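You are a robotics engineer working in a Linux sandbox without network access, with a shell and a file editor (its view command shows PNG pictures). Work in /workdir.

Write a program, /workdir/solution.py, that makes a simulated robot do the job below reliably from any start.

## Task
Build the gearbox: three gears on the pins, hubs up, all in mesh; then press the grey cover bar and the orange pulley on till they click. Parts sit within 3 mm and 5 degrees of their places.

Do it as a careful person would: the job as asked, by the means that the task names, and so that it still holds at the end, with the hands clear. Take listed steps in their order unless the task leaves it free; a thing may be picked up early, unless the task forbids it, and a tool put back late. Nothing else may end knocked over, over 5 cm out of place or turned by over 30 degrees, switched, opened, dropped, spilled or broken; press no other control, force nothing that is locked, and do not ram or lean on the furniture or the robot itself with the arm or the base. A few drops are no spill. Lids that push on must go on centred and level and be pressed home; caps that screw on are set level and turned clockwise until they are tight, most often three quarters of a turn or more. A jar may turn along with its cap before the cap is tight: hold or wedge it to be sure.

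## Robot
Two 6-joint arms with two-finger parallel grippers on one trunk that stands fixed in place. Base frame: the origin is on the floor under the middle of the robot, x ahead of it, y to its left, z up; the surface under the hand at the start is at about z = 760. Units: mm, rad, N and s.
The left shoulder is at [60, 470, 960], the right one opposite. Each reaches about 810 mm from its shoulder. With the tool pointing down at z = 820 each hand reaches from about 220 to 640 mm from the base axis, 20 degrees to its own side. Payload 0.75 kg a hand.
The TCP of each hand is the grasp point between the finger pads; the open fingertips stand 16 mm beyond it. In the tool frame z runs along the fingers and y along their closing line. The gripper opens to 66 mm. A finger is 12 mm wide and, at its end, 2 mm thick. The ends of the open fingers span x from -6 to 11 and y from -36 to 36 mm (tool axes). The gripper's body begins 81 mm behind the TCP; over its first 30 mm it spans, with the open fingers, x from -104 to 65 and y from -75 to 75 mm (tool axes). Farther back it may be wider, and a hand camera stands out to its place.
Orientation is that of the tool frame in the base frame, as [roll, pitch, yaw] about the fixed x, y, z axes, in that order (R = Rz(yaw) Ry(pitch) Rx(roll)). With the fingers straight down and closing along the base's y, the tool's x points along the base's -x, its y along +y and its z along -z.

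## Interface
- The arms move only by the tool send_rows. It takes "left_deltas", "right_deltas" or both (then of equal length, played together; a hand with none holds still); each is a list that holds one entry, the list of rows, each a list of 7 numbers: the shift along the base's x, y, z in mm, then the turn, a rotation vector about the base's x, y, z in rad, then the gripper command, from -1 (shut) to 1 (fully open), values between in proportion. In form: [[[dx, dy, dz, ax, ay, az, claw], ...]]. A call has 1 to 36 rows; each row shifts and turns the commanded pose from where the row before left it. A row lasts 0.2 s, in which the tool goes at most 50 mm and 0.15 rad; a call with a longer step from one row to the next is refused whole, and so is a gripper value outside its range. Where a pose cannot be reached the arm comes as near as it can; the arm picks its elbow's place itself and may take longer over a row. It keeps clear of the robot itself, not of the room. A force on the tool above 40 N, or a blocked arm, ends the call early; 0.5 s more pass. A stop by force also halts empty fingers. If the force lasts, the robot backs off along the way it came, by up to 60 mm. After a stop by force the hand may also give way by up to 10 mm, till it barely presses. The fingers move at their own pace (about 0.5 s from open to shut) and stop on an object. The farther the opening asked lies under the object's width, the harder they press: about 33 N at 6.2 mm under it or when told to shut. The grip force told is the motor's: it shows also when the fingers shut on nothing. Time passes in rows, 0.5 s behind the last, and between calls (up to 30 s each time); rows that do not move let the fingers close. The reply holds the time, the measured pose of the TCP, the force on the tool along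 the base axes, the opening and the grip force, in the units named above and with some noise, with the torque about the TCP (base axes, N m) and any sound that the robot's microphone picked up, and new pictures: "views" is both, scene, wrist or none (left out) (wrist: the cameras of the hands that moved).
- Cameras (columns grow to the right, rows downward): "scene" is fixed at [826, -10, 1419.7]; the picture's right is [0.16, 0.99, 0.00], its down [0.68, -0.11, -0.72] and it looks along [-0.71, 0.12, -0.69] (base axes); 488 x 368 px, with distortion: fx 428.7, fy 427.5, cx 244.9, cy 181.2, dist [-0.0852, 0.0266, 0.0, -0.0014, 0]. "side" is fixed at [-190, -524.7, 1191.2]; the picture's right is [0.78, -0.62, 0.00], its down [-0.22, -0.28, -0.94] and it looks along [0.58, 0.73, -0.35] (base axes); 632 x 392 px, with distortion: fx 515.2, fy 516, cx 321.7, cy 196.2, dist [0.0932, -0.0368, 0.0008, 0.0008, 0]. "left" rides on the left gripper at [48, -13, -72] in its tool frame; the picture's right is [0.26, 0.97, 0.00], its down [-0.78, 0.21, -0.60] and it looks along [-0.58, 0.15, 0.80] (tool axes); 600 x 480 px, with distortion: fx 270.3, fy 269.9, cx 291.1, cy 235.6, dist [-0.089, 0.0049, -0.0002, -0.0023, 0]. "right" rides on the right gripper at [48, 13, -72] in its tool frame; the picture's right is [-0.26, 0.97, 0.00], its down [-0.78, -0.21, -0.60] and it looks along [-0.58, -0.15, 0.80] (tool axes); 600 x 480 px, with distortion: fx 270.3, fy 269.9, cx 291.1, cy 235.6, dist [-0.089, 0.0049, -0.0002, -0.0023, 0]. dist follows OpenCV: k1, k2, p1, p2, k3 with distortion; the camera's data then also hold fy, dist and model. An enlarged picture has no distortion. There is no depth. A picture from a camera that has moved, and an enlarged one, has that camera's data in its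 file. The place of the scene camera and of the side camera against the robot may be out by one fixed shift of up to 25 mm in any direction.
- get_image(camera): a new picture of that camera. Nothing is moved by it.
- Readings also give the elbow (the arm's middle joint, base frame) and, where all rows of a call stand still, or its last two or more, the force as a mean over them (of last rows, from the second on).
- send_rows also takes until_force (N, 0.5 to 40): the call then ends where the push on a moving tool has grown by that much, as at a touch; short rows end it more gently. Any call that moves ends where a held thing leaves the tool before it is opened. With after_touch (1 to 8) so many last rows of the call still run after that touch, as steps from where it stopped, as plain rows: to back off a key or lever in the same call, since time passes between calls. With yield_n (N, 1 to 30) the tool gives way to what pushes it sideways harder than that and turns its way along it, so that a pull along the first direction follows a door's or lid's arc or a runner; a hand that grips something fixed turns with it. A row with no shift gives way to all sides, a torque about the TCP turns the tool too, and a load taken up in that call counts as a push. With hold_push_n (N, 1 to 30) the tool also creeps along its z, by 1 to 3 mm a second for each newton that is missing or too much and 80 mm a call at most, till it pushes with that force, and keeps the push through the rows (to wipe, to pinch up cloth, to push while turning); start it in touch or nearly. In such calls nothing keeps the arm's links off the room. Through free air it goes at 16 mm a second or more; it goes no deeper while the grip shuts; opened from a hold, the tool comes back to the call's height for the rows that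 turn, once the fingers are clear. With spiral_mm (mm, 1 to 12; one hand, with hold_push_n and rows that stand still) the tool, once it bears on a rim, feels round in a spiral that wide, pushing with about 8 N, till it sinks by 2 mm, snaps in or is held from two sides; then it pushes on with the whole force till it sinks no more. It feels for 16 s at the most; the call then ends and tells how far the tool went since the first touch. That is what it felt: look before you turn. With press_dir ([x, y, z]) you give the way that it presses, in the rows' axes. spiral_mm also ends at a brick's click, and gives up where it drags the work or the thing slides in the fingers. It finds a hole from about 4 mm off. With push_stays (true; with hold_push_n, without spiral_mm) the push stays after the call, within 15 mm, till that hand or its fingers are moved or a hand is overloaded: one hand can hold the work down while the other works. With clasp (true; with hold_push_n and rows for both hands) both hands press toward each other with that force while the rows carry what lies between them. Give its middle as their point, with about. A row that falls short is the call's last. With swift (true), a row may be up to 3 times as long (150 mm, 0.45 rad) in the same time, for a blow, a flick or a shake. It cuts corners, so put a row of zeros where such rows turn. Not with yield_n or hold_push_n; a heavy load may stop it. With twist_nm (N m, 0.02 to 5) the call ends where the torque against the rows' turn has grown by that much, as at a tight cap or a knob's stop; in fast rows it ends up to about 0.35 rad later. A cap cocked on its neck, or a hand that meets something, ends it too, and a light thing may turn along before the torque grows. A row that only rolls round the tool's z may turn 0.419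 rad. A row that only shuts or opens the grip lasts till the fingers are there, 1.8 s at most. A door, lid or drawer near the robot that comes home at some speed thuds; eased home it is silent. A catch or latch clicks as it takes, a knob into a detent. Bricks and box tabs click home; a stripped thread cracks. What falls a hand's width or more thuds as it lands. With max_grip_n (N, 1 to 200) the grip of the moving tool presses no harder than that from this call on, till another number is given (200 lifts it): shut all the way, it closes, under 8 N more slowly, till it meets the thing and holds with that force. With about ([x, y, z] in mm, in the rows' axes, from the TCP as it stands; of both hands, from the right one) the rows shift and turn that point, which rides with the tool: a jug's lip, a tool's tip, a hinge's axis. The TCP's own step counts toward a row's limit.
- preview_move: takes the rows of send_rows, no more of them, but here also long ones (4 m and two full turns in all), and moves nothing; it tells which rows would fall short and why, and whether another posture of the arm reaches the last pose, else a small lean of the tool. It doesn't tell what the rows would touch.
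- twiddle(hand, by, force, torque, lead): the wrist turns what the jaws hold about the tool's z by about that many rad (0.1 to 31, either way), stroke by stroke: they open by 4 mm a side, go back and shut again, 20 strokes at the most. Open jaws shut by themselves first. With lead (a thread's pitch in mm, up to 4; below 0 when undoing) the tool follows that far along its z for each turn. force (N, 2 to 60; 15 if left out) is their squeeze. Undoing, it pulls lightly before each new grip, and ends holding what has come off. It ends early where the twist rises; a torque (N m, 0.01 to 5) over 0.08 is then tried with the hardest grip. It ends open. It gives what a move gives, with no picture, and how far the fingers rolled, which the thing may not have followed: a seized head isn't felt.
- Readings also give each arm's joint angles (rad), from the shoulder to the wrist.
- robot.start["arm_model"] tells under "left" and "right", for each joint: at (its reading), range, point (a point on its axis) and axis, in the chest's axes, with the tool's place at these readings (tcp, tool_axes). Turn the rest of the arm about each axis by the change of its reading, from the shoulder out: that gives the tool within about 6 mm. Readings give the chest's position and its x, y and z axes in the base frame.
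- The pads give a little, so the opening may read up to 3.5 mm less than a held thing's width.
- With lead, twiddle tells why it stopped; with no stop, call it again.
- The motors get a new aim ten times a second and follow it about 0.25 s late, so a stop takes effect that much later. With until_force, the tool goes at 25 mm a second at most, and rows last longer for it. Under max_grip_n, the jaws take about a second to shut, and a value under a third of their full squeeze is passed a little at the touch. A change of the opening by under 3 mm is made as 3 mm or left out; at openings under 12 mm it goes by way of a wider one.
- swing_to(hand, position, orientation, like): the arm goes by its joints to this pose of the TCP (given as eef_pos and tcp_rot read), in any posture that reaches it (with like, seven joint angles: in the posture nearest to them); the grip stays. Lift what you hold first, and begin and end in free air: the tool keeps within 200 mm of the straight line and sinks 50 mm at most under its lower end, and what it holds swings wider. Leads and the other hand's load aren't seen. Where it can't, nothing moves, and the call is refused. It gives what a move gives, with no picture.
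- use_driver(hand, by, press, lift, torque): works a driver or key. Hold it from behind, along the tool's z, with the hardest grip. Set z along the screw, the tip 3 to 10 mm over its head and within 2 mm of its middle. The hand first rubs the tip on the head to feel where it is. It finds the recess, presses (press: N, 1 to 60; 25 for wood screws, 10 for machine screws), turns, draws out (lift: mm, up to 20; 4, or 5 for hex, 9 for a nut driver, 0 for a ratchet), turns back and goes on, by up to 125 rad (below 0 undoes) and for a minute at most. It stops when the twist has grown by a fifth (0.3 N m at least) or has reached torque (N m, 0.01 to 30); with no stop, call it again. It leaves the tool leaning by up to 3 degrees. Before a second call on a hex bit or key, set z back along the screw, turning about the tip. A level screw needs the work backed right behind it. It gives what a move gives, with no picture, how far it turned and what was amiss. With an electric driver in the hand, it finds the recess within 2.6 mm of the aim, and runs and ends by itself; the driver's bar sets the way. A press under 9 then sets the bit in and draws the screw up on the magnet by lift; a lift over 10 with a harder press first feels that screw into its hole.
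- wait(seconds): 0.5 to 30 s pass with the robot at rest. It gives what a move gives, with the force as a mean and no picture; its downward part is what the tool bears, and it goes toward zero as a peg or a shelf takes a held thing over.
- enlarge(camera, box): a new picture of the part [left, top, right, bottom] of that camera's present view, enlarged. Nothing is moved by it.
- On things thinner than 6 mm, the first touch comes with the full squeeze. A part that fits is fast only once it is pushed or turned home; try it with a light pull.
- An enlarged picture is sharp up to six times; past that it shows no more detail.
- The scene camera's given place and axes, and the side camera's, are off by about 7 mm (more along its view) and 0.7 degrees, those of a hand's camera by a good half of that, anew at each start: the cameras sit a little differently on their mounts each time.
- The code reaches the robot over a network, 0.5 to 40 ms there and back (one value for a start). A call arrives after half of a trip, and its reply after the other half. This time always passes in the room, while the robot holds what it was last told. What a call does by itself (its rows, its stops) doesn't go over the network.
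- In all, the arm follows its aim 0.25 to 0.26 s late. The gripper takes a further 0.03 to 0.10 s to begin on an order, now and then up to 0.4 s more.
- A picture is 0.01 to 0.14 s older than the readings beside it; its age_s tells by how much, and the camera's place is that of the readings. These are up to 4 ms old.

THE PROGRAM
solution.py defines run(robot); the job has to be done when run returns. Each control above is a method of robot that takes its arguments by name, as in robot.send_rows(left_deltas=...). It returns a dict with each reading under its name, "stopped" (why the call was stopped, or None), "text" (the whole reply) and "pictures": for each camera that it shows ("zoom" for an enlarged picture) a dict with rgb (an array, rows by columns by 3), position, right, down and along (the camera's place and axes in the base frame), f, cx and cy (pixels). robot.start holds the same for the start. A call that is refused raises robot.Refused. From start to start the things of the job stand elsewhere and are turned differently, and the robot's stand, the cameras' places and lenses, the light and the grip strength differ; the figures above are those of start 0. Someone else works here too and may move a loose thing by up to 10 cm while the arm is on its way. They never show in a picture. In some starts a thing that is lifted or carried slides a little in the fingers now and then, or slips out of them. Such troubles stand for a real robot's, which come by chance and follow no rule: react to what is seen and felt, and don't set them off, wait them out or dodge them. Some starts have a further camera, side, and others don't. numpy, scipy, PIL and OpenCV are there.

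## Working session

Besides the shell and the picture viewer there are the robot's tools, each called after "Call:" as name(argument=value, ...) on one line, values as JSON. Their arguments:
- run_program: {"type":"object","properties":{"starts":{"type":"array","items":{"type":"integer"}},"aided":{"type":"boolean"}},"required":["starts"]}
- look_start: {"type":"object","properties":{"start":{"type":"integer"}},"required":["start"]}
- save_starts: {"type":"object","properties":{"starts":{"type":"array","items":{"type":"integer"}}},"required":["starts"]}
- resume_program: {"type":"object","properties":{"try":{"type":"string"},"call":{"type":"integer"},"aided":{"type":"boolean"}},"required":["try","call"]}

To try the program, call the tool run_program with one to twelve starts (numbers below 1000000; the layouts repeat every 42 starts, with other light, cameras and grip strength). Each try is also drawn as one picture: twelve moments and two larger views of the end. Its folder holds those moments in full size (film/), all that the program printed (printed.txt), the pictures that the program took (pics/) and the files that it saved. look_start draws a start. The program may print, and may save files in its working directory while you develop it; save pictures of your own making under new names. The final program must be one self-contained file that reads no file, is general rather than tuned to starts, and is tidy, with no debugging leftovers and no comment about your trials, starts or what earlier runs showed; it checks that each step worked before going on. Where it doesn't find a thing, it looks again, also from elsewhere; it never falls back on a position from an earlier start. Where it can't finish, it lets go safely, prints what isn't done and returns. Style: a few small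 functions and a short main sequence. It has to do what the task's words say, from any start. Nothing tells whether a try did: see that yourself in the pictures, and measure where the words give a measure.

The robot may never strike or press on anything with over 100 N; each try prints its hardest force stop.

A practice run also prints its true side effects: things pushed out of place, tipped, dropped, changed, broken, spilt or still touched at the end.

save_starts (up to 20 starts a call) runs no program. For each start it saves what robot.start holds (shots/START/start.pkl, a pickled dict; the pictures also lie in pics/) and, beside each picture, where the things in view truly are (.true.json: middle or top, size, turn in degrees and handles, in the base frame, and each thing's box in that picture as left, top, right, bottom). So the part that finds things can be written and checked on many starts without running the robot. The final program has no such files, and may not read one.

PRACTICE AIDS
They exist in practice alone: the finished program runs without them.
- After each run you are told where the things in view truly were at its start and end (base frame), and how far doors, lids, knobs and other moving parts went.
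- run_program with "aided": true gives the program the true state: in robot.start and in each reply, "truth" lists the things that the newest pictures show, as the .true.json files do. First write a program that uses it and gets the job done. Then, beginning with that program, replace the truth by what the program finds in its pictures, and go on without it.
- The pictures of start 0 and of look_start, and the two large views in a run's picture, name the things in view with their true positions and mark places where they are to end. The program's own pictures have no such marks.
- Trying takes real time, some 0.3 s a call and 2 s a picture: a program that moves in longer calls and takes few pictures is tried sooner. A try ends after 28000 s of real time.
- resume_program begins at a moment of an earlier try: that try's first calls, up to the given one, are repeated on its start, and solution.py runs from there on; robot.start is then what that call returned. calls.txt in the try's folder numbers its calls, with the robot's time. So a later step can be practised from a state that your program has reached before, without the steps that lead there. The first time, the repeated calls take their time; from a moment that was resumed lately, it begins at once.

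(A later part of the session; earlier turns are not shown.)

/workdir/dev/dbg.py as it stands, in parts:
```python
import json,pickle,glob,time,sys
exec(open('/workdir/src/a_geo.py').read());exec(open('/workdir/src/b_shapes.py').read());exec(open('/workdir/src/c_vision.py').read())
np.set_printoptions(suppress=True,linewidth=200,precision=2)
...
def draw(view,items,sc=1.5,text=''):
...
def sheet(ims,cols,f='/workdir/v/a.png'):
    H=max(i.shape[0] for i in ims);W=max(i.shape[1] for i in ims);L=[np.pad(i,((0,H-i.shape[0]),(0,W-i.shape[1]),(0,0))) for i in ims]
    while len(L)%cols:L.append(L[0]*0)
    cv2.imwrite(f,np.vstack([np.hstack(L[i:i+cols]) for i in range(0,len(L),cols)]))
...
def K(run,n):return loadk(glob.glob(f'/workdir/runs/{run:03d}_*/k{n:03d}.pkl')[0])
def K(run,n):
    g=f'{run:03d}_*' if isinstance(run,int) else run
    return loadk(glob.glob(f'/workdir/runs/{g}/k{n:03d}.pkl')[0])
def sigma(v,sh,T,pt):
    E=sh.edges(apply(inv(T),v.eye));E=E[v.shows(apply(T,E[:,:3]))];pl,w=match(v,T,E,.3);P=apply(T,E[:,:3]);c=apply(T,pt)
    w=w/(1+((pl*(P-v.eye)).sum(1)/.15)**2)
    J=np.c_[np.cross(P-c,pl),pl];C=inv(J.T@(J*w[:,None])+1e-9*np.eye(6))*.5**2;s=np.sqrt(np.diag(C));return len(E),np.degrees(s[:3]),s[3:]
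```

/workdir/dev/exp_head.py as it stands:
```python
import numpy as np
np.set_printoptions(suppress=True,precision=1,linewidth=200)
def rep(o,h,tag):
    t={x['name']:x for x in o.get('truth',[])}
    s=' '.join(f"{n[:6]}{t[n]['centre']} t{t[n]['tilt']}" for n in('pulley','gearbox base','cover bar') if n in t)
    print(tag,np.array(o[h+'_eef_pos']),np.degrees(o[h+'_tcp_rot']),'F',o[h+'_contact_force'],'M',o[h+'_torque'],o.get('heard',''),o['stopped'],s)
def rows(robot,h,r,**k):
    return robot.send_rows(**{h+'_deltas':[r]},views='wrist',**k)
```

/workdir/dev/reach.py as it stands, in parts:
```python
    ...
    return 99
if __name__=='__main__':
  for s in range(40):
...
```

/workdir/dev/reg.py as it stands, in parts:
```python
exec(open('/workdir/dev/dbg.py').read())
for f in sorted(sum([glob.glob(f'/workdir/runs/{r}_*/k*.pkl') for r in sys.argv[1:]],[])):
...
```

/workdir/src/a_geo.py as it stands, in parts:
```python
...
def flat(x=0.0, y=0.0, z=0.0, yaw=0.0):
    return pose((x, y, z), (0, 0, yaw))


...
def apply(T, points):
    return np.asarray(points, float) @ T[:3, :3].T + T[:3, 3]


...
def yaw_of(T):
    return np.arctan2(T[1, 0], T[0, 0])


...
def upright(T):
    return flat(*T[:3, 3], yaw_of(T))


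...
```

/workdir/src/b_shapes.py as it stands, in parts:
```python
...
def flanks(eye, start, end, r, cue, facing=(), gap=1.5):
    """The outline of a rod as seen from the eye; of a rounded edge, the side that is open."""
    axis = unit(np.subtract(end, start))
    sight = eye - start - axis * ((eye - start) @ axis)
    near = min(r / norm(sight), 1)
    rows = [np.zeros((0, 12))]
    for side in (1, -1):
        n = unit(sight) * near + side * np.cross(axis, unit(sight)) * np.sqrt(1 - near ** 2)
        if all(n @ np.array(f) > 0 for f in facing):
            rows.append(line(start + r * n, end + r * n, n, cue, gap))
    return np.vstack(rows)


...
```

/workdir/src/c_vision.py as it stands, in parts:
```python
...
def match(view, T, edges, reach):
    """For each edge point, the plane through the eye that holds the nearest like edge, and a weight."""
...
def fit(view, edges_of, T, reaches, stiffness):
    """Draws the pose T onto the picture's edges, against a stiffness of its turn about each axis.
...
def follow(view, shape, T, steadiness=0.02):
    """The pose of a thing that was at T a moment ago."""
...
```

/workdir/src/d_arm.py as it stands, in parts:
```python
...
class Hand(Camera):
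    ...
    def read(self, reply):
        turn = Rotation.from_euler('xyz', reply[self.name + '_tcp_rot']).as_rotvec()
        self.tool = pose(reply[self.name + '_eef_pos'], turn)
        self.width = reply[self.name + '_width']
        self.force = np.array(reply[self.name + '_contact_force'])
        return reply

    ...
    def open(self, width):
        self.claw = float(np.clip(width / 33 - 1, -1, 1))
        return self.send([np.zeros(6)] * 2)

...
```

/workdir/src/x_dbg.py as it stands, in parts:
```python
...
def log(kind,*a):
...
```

View /workdir/v/a.png

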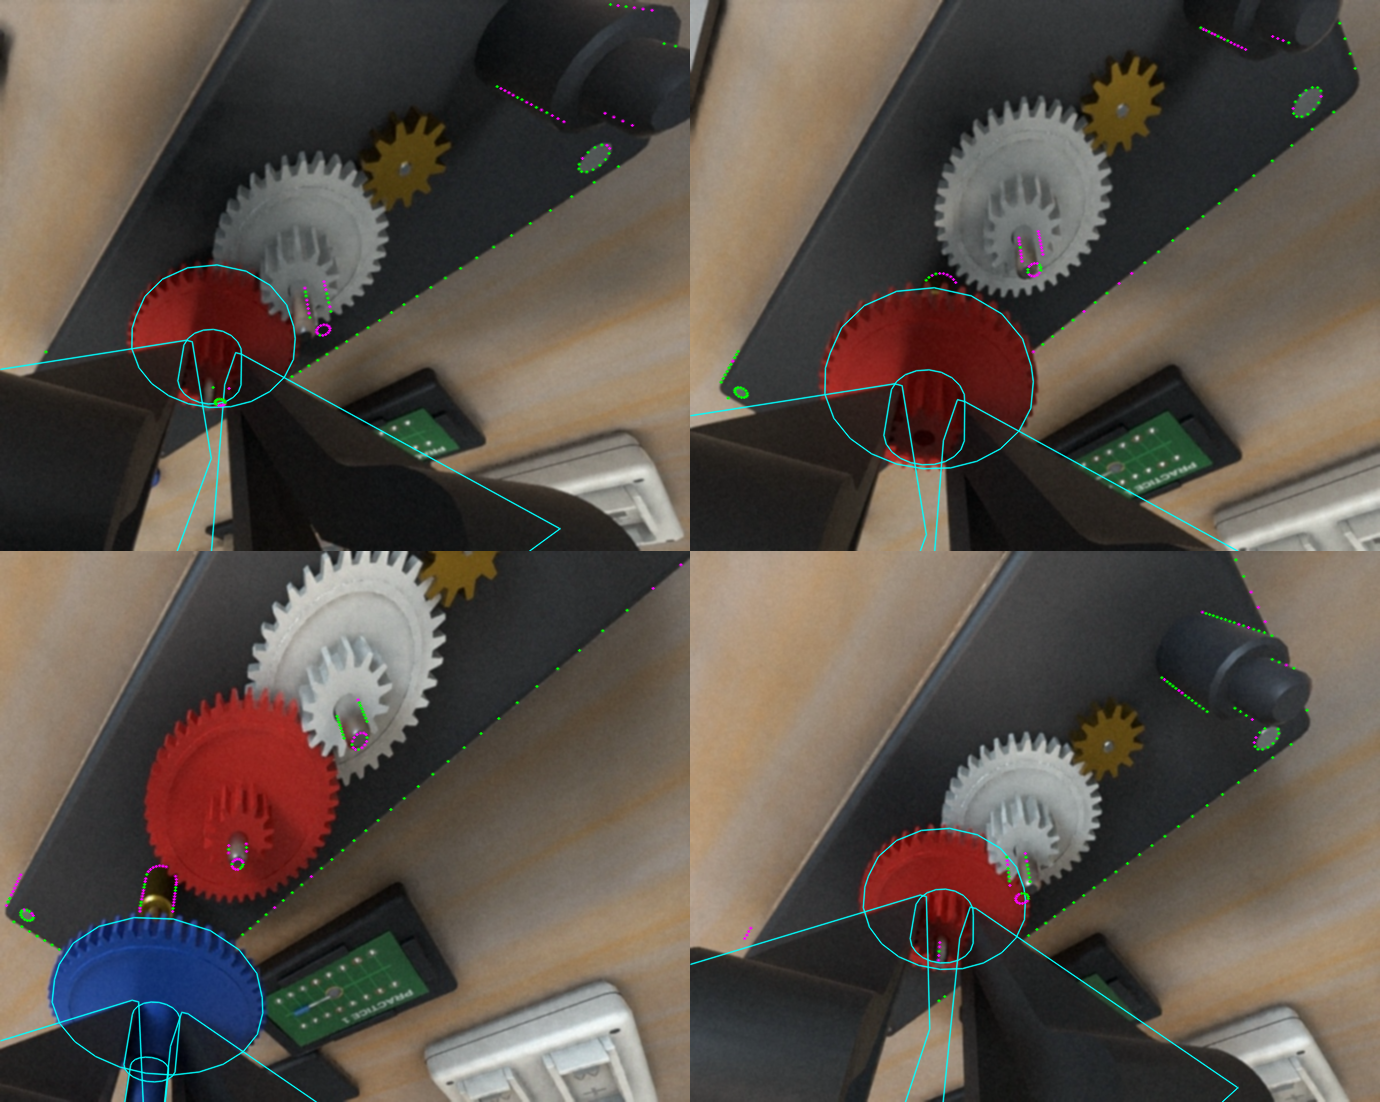

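```bash
cd /workdir && cat > dev/reg3.py <<'EOF'
# chained replay of the watch looks; usage: reg3.py [-v] RUN...
import re
exec(open('/workdir/dev/dbg.py').read())
def replay(runs,verbose=False,fol=None):
  fol=fol or (lambda v,sh,T:follow(v,sh,upright(T),2.7))
  E=[];Q=[]
  for R in runs:
    prev=None
    for l in open(f'/workdir/runs/{R}/log.txt'):
        m=re.match(r'c(\d+) #(\d+) watch .* true \[(.*?)\]',l)
        if not m:
            if 'said' not in l:prev=None
            continue
        n=int(m[2]);tr=np.array(m[3].split(),float)
        v,sh,k=K(R,n);v1,part,k1=K(R,n-1)
        T0=k['T0'] if prev is None else prev
        t=time.time()
        try:T=fol(v,sh,T0)
        except Trouble:print(R,n,'LOST');prev=None;continue
        prev=T;q=fit(v,sh.edges,T,[.3],[100]*3)[1]
        hand='left' if 'left' in [x for x in open(f'/workdir/runs/{R}/log.txt').read().split(l)[0].split('\n') if ' plan ' in x][-1] else 'right'
        b=np.arctan2(T[1,3]-(470 if hand=='left' else -470),T[0,3]-60)
        def err(B):
            rel=inv(B@part.seat)@k1['T'];return flat(yaw=yaw_of(B)-b)[:3,:3]@rel[:3,3]-tr
        e,e0=err(T),err(k['T']);E.append(np.r_[e,e0]);Q.append((q,k['q']))
        if verbose or norm(e[:2])>2 or abs(e[2]-.6)>1.5:print(R,n,part.name,'new',e.round(1),f'{q:.2f}','old',e0.round(1),f"{k['q']:.2f} {time.time()-t:.1f}s")
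  E=np.array(E);Q=np.array(Q);print(len(E),'mean',E.mean(0),'sd',E.std(0),'q',Q.mean(0),np.percentile(Q,5,axis=0))
RUNS=['024_start%d'%i for i in(1,2,3,4)]
if __name__=='__main__' and len(sys.argv)>1:replay([a for a in sys.argv[1:] if a!='-v'],'-v' in sys.argv)
EOF
python3 - <<'EOF'
import re
p='/workdir/src/b_shapes.py';s=open(p).read()
s=s.replace("if all(n @ np.array(f) > 0 for f in facing):","if all(n @ np.array(f) > -0.15 for f in facing):") if "if all(n @ np.array(f) > 0 for f in facing):" in s else s
open(p,'w').write(s)
p='/workdir/src/a_geo.py';s=open(p).read()
print("facing" in s, "-0.15" in open('/workdir/src/b_shapes.py').read())
EOF
grep -n "facing" src/a_geo.py src/b_shapes.py; time python3 dev/reg3.py 024_start1 024_start2 024_start3 024_start4
```

```text
False True
src/b_shapes.py:26:def flanks(eye, start, end, r, cue, facing=(), gap=1.5):
src/b_shapes.py:34:        if all(n @ np.array(f) > -0.15 for f in facing):
024_start1 171 pulley new [-2.1  0.3  0.3] 0.84 old [-2.   0.2  0. ] 0.86 1.4s
024_start2 68 blue gear new [-2.  -1.4  0.3] 0.68 old [-1.9 -1.  -0.1] 0.60 1.1s
024_start3 15 white gear new [-1.4  2.   1.9] 0.73 old [-1.4  2.   1.8] 0.70 1.2s
024_start3 49 red gear new [-2.3  1.8  1.2] 0.75 old [-2.3  1.7  0.9] 0.78 1.1s
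128 mean [-0.13  0.08  0.57 -0.06 -0.06  0.69] sd [0.59 0.63 0.44 0.59 1.19 1.21] q [0.77 0.76] [0.65 0.6 ]
real	0m59.074s
user	0m58.639s
sys	0m0.253s
```

```bash
cd /workdir && cat > /tmp/t.py <<'EOF'
exec(open('/workdir/dev/reg3.py').read())
for R in RUNS:
  last=None
  for l in open(f'/workdir/runs/{R}/log.txt'):
    m=re.match(r'c(\d+) #(\d+) watch',l)
    if m:last=int(m[2])
    elif last and ' rest ' in l:
        v,sh,k=K(R,last);part=K(R,last-1)[1];T=follow(v,sh,upright(k['T0']),2.7)
        e=apply(inv(T),v.eye);print(R,last,part.name,e.round(),round((abs(e[1])-35)/(e[2]-27),2),sigma(v,sh,T,part.seat[:3,3]));last=None
ims=[]
for run,n in (('024_start3',41),('024_start3',42),('024_start3',88),('024_start3',89),('024_start2',126),('024_start2',127)):
    v,sh,k=K(run,n);ims.append(draw(v,[(sh,k['T'])],.8))
sheet(ims,3)
EOF
python3 /tmp/t.py
```

```text
024_start1 26 white gear [-46. -37. 127.] 0.02 (154, array([0.36, 0.31, 0.1 ]), array([0.07, 0.12, 0.46]))
024_start1 54 red gear [-20. -37. 132.] 0.02 (205, array([0.39, 0.26, 0.07]), array([0.08, 0.14, 0.59]))
024_start1 77 blue gear [ 13. -35. 145.] 0.0 (194, array([0.16, 0.31, 0.07]), array([0.12, 0.18, 0.24]))
024_start1 119 cover bar [ 118. -261.  291.] 0.86 (143, array([0.22, 0.52, 0.19]), array([0.41, 0.15, 0.48]))
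024_start1 181 pulley [-26. -60. 109.] 0.3 (137, array([0.33, 0.54, 0.56]), array([0.32, 0.22, 0.27]))
024_start2 25 white gear [ 18. -59. 112.] 0.29 (226, array([0.2 , 0.31, 0.12]), array([0.11, 0.07, 0.14]))
024_start2 51 red gear [-56. -41. 131.] 0.05 (171, array([0.26, 0.3 , 0.11]), array([0.09, 0.1 , 0.28]))
024_start2 76 blue gear [-37. -47. 124.] 0.12 (134, array([0.26, 0.53, 0.17]), array([0.16, 0.13, 0.21]))
024_start2 105 cover bar [ -23. -256.  234.] 1.07 (140, array([0.14, 0.55, 0.21]), array([0.28, 0.11, 0.23]))
024_start2 125 pulley [ 65. -52. 155.] 0.13 (167, array([0.17, 0.42, 0.08]), array([0.31, 0.13, 0.51]))
024_start3 25 white gear [ 32. -35. 113.] -0.0 (210, array([0.37, 0.3 , 0.16]), array([0.09, 0.14, 0.34]))
024_start3 59 red gear [ 58. -36. 121.] 0.01 (170, array([0.26, 0.34, 0.14]), array([0.1 , 0.09, 0.31]))
024_start3 82 blue gear [  3. -52. 131.] 0.16 (154, array([0.16, 0.25, 0.1 ]), array([0.17, 0.13, 0.16]))
024_start3 116 cover bar [  91. -234.  244.] 0.92 (144, array([0.15, 0.53, 0.14]), array([0.33, 0.09, 0.31]))
024_start3 136 pulley [  2. -52. 146.] 0.14 (200, array([0.16, 0.27, 0.1 ]), array([0.18, 0.16, 0.23]))
024_start4 27 white gear [  8. -40. 126.] 0.05 (222, array([0.37, 0.28, 0.12]), array([0.08, 0.13, 0.43]))
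024_start4 60 red gear [-55. -30. 117.] -0.05 (114, array([0.56, 0.4 , 0.21]), array([0.13, 0.18, 0.48]))
024_start4 83 blue gear [ 60. -37. 144.] 0.02 (138, array([0.62, 0.8 , 0.11]), array([0.26, 0.16, 0.83]))
024_start4 110 cover bar [ -30. -222.  250.] 0.84 (123, array([0.23, 0.61, 0.24]), array([0.32, 0.18, 0.3 ]))
024_start4 130 pulley [-19. -37. 142.] 0.01 (139, array([0.24, 0.24, 0.15]), array([0.16, 0.18, 0.24]))
```

View /workdir/v/a.png

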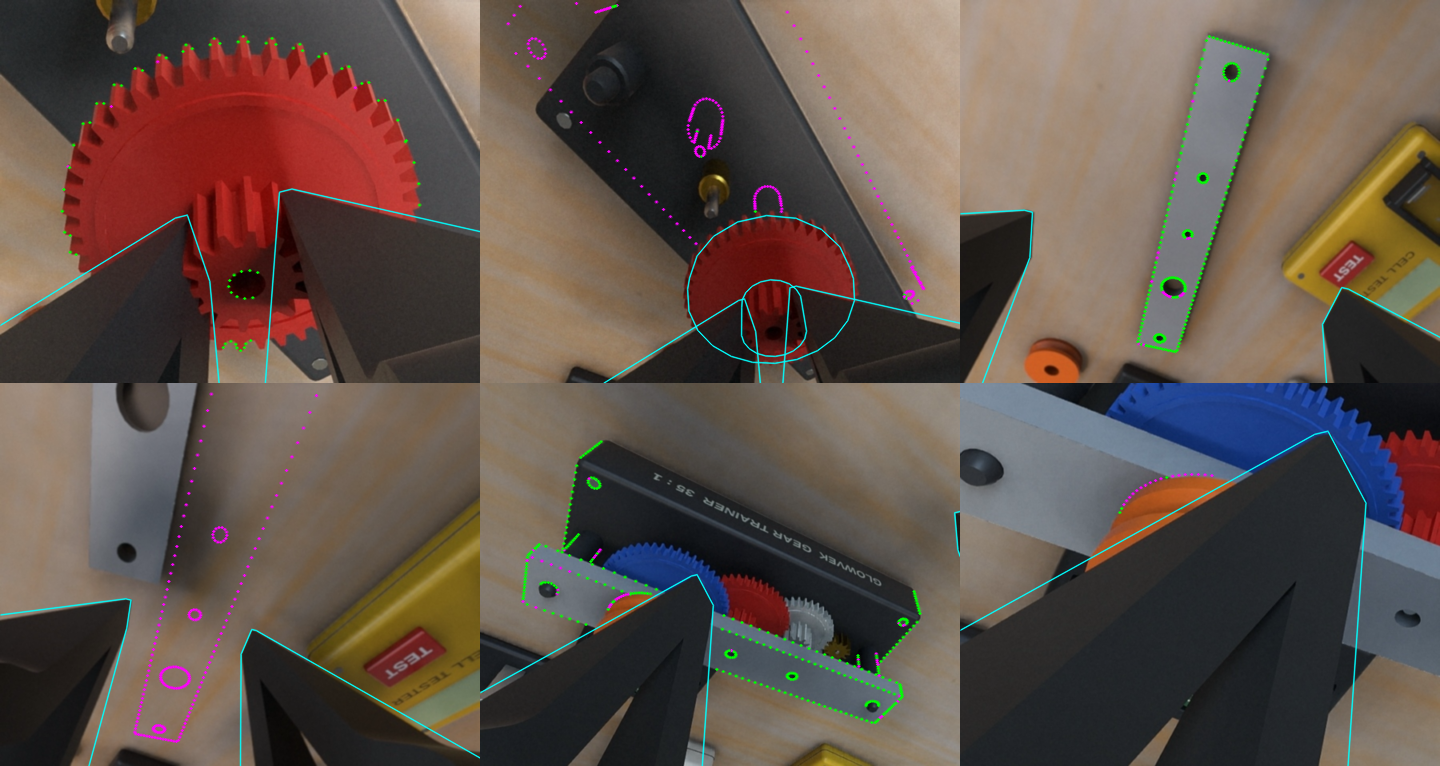

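```bash
cd /workdir && cat > /tmp/t.py <<'EOF'
exec(open('/workdir/dev/reg3.py').read())
ims=[]
for n in (27,28,29,40,42,43,47,49,86,87,88,89,91,93,94):
    v,sh,k=K('024_start3',n);print(n,k['name'],k['kind'],round(k['q'],2),k['T'][:3,3],round(np.degrees(yaw_of(k['T'])),1),'eye',v.eye)
    if n in(40,47):ims.append(draw(v,[(sh,k['T'])],.8))
sheet(ims,2)
EOF
python3 /tmp/t.py; ls runs/024_start3 | grep -v '^[dk][0-9]'; ls runs/024_start3/pics | head -5
```

```text
27 white gear follow 0.84 [360.28  64.25 792.94] -103.2 eye [258.95 -71.93 947.94]
28 base measure 0.18 [333.75  18.64 789.86] -104.8 eye [ -65.91 -444.79 1345.76]
29 base measure 0.8 [367.59  17.41 760.63] -107.8 eye [ -65.91 -444.79 1345.76]
40 base measure 0.74 [352.96  18.42 755.9 ] -101.5 eye [ 390.18 -147.59 1006.43]
42 base lost 0 [351.55  19.21 760.  ] -101.5 eye [311.44 -27.35 936.52]
43 base measure 0.78 [367.56  17.39 760.67] -107.7 eye [ -65.91 -444.79 1345.76]
47 base measure 0.78 [362.76  48.62 759.96] -101.1 eye [199.68  -8.85 987.27]
49 base follow 0.78 [366.63  29.55 761.56] -101.4 eye [320.95  -0.22 934.08]
86 cover bar measure 0.98 [502.23 153.24 763.74] -74.7 eye [ -65.91 -444.79 1345.76]
87 pulley measure 0.96 [476.61  29.78 760.98] -0.0 eye [ -65.91 -444.79 1345.76]
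88 cover bar measure 0.91 [503.82 161.2  759.37] -73.4 eye [458.5  257.81 972.79]
89 cover bar lost 0 [504.33 157.48 760.  ] -73.4 eye [476.68 206.15 865.36]
91 cover bar measure 0.1 [473.04 105.   788.73] 108.7 eye [ -65.91 -444.79 1345.76]
93 pulley measure 0.96 [476.62  29.78 760.98] -0.0 eye [ -65.91 -444.79 1345.76]
94 cover bar measure 0.9 [454.62 235.85 760.35] -72.4 eye [404.19 330.36 974.74]
calls.txt
film
film.png
log.txt
pics
printed.txt
solution.py
000_left.json
000_left.png
000_right.json
000_right.png
000_scene.json
```

View /workdir/v/a.png

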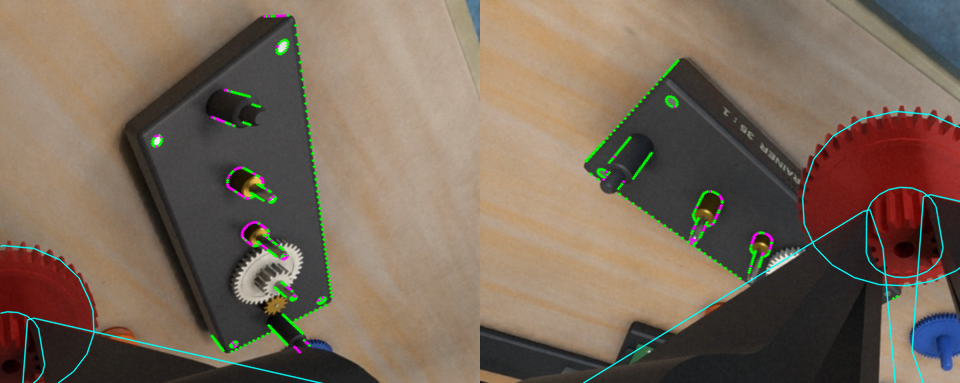

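```bash
cd /workdir && cat dev/exp_head.py - > solution.py <<'EOF'
def run(robot):
    h='right'
    def R(c,dz=0,n=1,dx=0,dy=0):return [[dx,dy,dz,0,0,0,c]]*n
    o=44/33-1;c=12/33-1
    rep(rows(robot,h,R(-1,0,2)),h,'0')
    rep(rows(robot,h,R(o,0,2)),h,'open')
    rep(rows(robot,h,R(o,8,5)+R(c,0,3)),h,'up')
    rep(rows(robot,h,R(c,-2,16)),h,'down')
    for f in (12,16,20,22,24,26,28,30,30):
        o=rows(robot,h,R(c,0,12),hold_push_n=f,press_dir=[0,0,-1],yield_n=3)
        rep(o,h,f)
        if 'heard' in o:break
    rep(rows(robot,h,R(c,4,10)),h,'up')
    rep(rows(robot,h,R(c,4,10)),h,'up')
EOF
```

```text
(no output)
```

Call:
resume_program(try="024_start4", call=221, aided=true)

```text
start 4: the program ran to its end; ended at 402 s after 11 calls; force stops 0; side effects: none; picture: runs/027_start4/film.png
truly, at the start (base frame, mm): gearbox base middle [375.0, -24.0, 794.0], turned -88.0 degrees; white gear middle [319.0, -261.0, 768.0], turned 123.0 degrees; red gear middle [458.0, 176.0, 768.0], turned 175.0 degrees; blue gear middle [425.0, -180.0, 776.0], turned 87.0 degrees; cover bar middle [294.0, -101.0, 764.0], turned -86.0 degrees; pulley middle [298.0, 129.0, 766.0], turned 112.0 degrees; green practice board middle [495.0, -35.0, 774.0], turned -90.0 degrees; steel board holder middle [495.0, -35.0, 767.0], turned -90.0 degrees; soldering iron middle [561.0, -156.0, 799.0], turned -90.0 degrees; soldering iron rest middle [560.0, -140.0, 783.0], turned -90.0 degrees; test button middle [526.0, 138.0, 780.0], slid to -0.0 (shut 0.0, open 2.0); yellow battery tester middle [545.0, 155.0, 774.0], turned -94.0 degrees; white battery charger middle [620.0, 15.0, 777.0], turned -88.0 degrees; yellow bell button middle [552.0, 323.0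, 779.0], slid to -0.0 (shut 0.0, open 2.0); servo dial middle [553.0, 369.0, 790.0], turned to 0.0 degrees (shut 0.0, open 180.0); yellow propeller middle [650.0, 270.0, 806.0], turned to -0.0 degrees (shut 0.0, open 360.0)
truly, at the end (base frame, mm): gearbox base middle [362.0, 6.0, 794.0], turned -87.0 degrees; white gear middle [360.0, 34.0, 800.0], turned 135.0 degrees; red gear middle [361.0, 5.0, 807.0], turned 93.0 degrees; blue gear middle [364.0, -28.0, 822.0], turned 105.0 degrees; cover bar middle [362.0, 6.0, 821.0], turned -87.0 degrees; pulley middle [298.0, 129.0, 766.0], turned 112.0 degrees; green practice board middle [495.0, -35.0, 774.0], turned -90.0 degrees; steel board holder middle [495.0, -35.0, 767.0], turned -90.0 degrees; second bay contact spring middle [577.0, -4.0, 791.0], slid to -0.0 (shut 0.0, open 2.0); first bay contact spring middle [576.0, 30.0, 791.0], slid to -0.0 (shut 0.0, open 2.0); test button middle [526.0, 138.0, 780.0], slid to -0.0 (shut 0.0, open 2.0); yellow battery tester middle [545.0, 155.0, 774.0], turned -94.0 degrees; soldering iron rest middle [560.0, -140.0, 783.0], turned -90.0 degrees; white battery charger middle [620.0, 15.0, 777.0], turned -88.0 degrees; soldering iron middle [561.0, -156.0, 799.0], turned -90.0 degrees; yellow bell button middle [552.0, 323.0, 779.0], slid to -0.0 (shut 0.0, open 2.0)
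truly, parts that move: test button slides from 0 (shut) to 2 (open) mm: -0 at the start, -0 to -0 on the way, -0 at the end; yellow bell button slides from 0 (shut) to 2 (open) mm: -0 at the start, -0 to -0 on the way, -0 at the end; servo dial turns from 0 (shut) to 180 (open) degrees: 0 at the start, 0 to 0 on the way, 0 at the end; yellow propeller turns from 0 (shut) to 360 (open) degrees: -0 at the start, -0 to -0 on the way, -0 at the end; motor switch slides from 0 (shut) to 12 (open) mm: 0 at the start, 0 to 0 on the way, 0 at the end; top desk drawer slides from 0 (shut) to 360 (open) mm: 0 at the start, 0 to 0 on the way, 0 at the end; spray head slides from 0 (shut) to 5 (open) mm: -0 at the start, -0 to -0 on the way, -0 at the end; soldering switch slides from 0 (shut) to 12 (open) mm: 0 at the start, 0 to 0 on the way, 0 at the end
0 [364.6   1.1 837.8] [177.2  16.8 -90.5] F [-1.7, -1.5, 4.8] M [0.01, -0.06, -0.01]  None pulley[298.0, 129.0, 766.0] t0 gearbo[362.0, 6.0, 794.0] t0 cover [362.0, 6.0, 822.0] t0
open [364.1   0.8 836.5] [177.1  16.8 -90.3] F [0.0, 0.8, 2.4] M [-0.03, -0.02, -0.06]  None pulley[298.0, 129.0, 766.0] t0 gearbo[362.0, 6.0, 794.0] t0 cover [362.0, 6.0, 822.0] t0
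up [361.   -3.7 856.7] [175.7  14.9 -90.7] F [-0.6, -0.1, -2.9] M [0.06, -0.02, 0.04]  None pulley[298.0, 129.0, 766.0] t0 gearbo[362.0, 6.0, 794.0] t0 cover [362.0, 6.0, 822.0] t0
down [365.2   0.4 844.6] [177.1  16.5 -90.7] F [-0.3, 1.2, 2.8] M [-0.12, 0.03, -0.01]  None pulley[298.0, 129.0, 766.0] t0 gearbo[362.0, 6.0, 794.0] t0 cover [362.0, 6.0, 822.0] t0
12 [366.6   1.5 843.2] [177.3  17.2 -90.7] F [-2.1, -3.8, 12.9] M [-0.23, 0.03, -0.03]  None pulley[298.0, 129.0, 766.0] t0 gearbo[362.0, 6.0, 794.0] t0 cover [362.0, 6.0, 822.0] t0
16 [367.6   3.  842.9] [177.5  17.7 -90.9] F [-5.0, -6.5, 16.7] M [-0.29, 0.08, -0.09]  None pulley[298.0, 129.0, 766.0] t0 gearbo[362.0, 6.0, 794.0] t0 cover [362.0, 6.0, 822.0] t0
20 [367.7   4.  842.9] [177.6  18.1 -90.9] F [-4.9, -7.6, 21.3] M [-0.39, 0.15, -0.09]  None pulley[298.0, 129.0, 766.0] t0 gearbo[362.0, 6.0, 794.0] t0 cover [362.0, 6.0, 822.0] t0
22 [367.8   6.7 842.9] [178.1  18.7 -90.6] F [-1.3, -1.3, 23.0] M [-0.29, 0.18, -0.07]  None pulley[298.0, 129.0, 766.0] t0 gearbo[362.0, 6.0, 794.0] t0 cover [362.0, 6.0, 822.0] t0
24 [368.6   9.1 841.8] [178.7  19.4 -90.3] F [-1.9, -2.8, 26.9] M [-0.3, 0.17, -0.04] snap None pulley[298.0, 129.0, 766.0] t0 gearbo[362.0, 6.0, 794.0] t0 cover [362.0, 6.0, 821.0] t0
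up [359.    1.1 842.4] [176.8  16.1 -89.8] F [-0.6, 3.4, 1.8] M [0.14, -0.13, 0.06]  None pulley[298.0, 129.0, 766.0] t0 gearbo[362.0, 6.0, 794.0] t0 cover [362.0, 6.0, 821.0] t0
up [358.4  -5.7 868.5] [175.7  14.4 -90.5] F [0.3, 0.9, -3.8] M [0.08, -0.09, 0.05]  None pulley[298.0, 129.0, 766.0] t0 gearbo[362.0, 6.0, 794.0] t0 cover [362.0, 6.0, 821.0] t0
```

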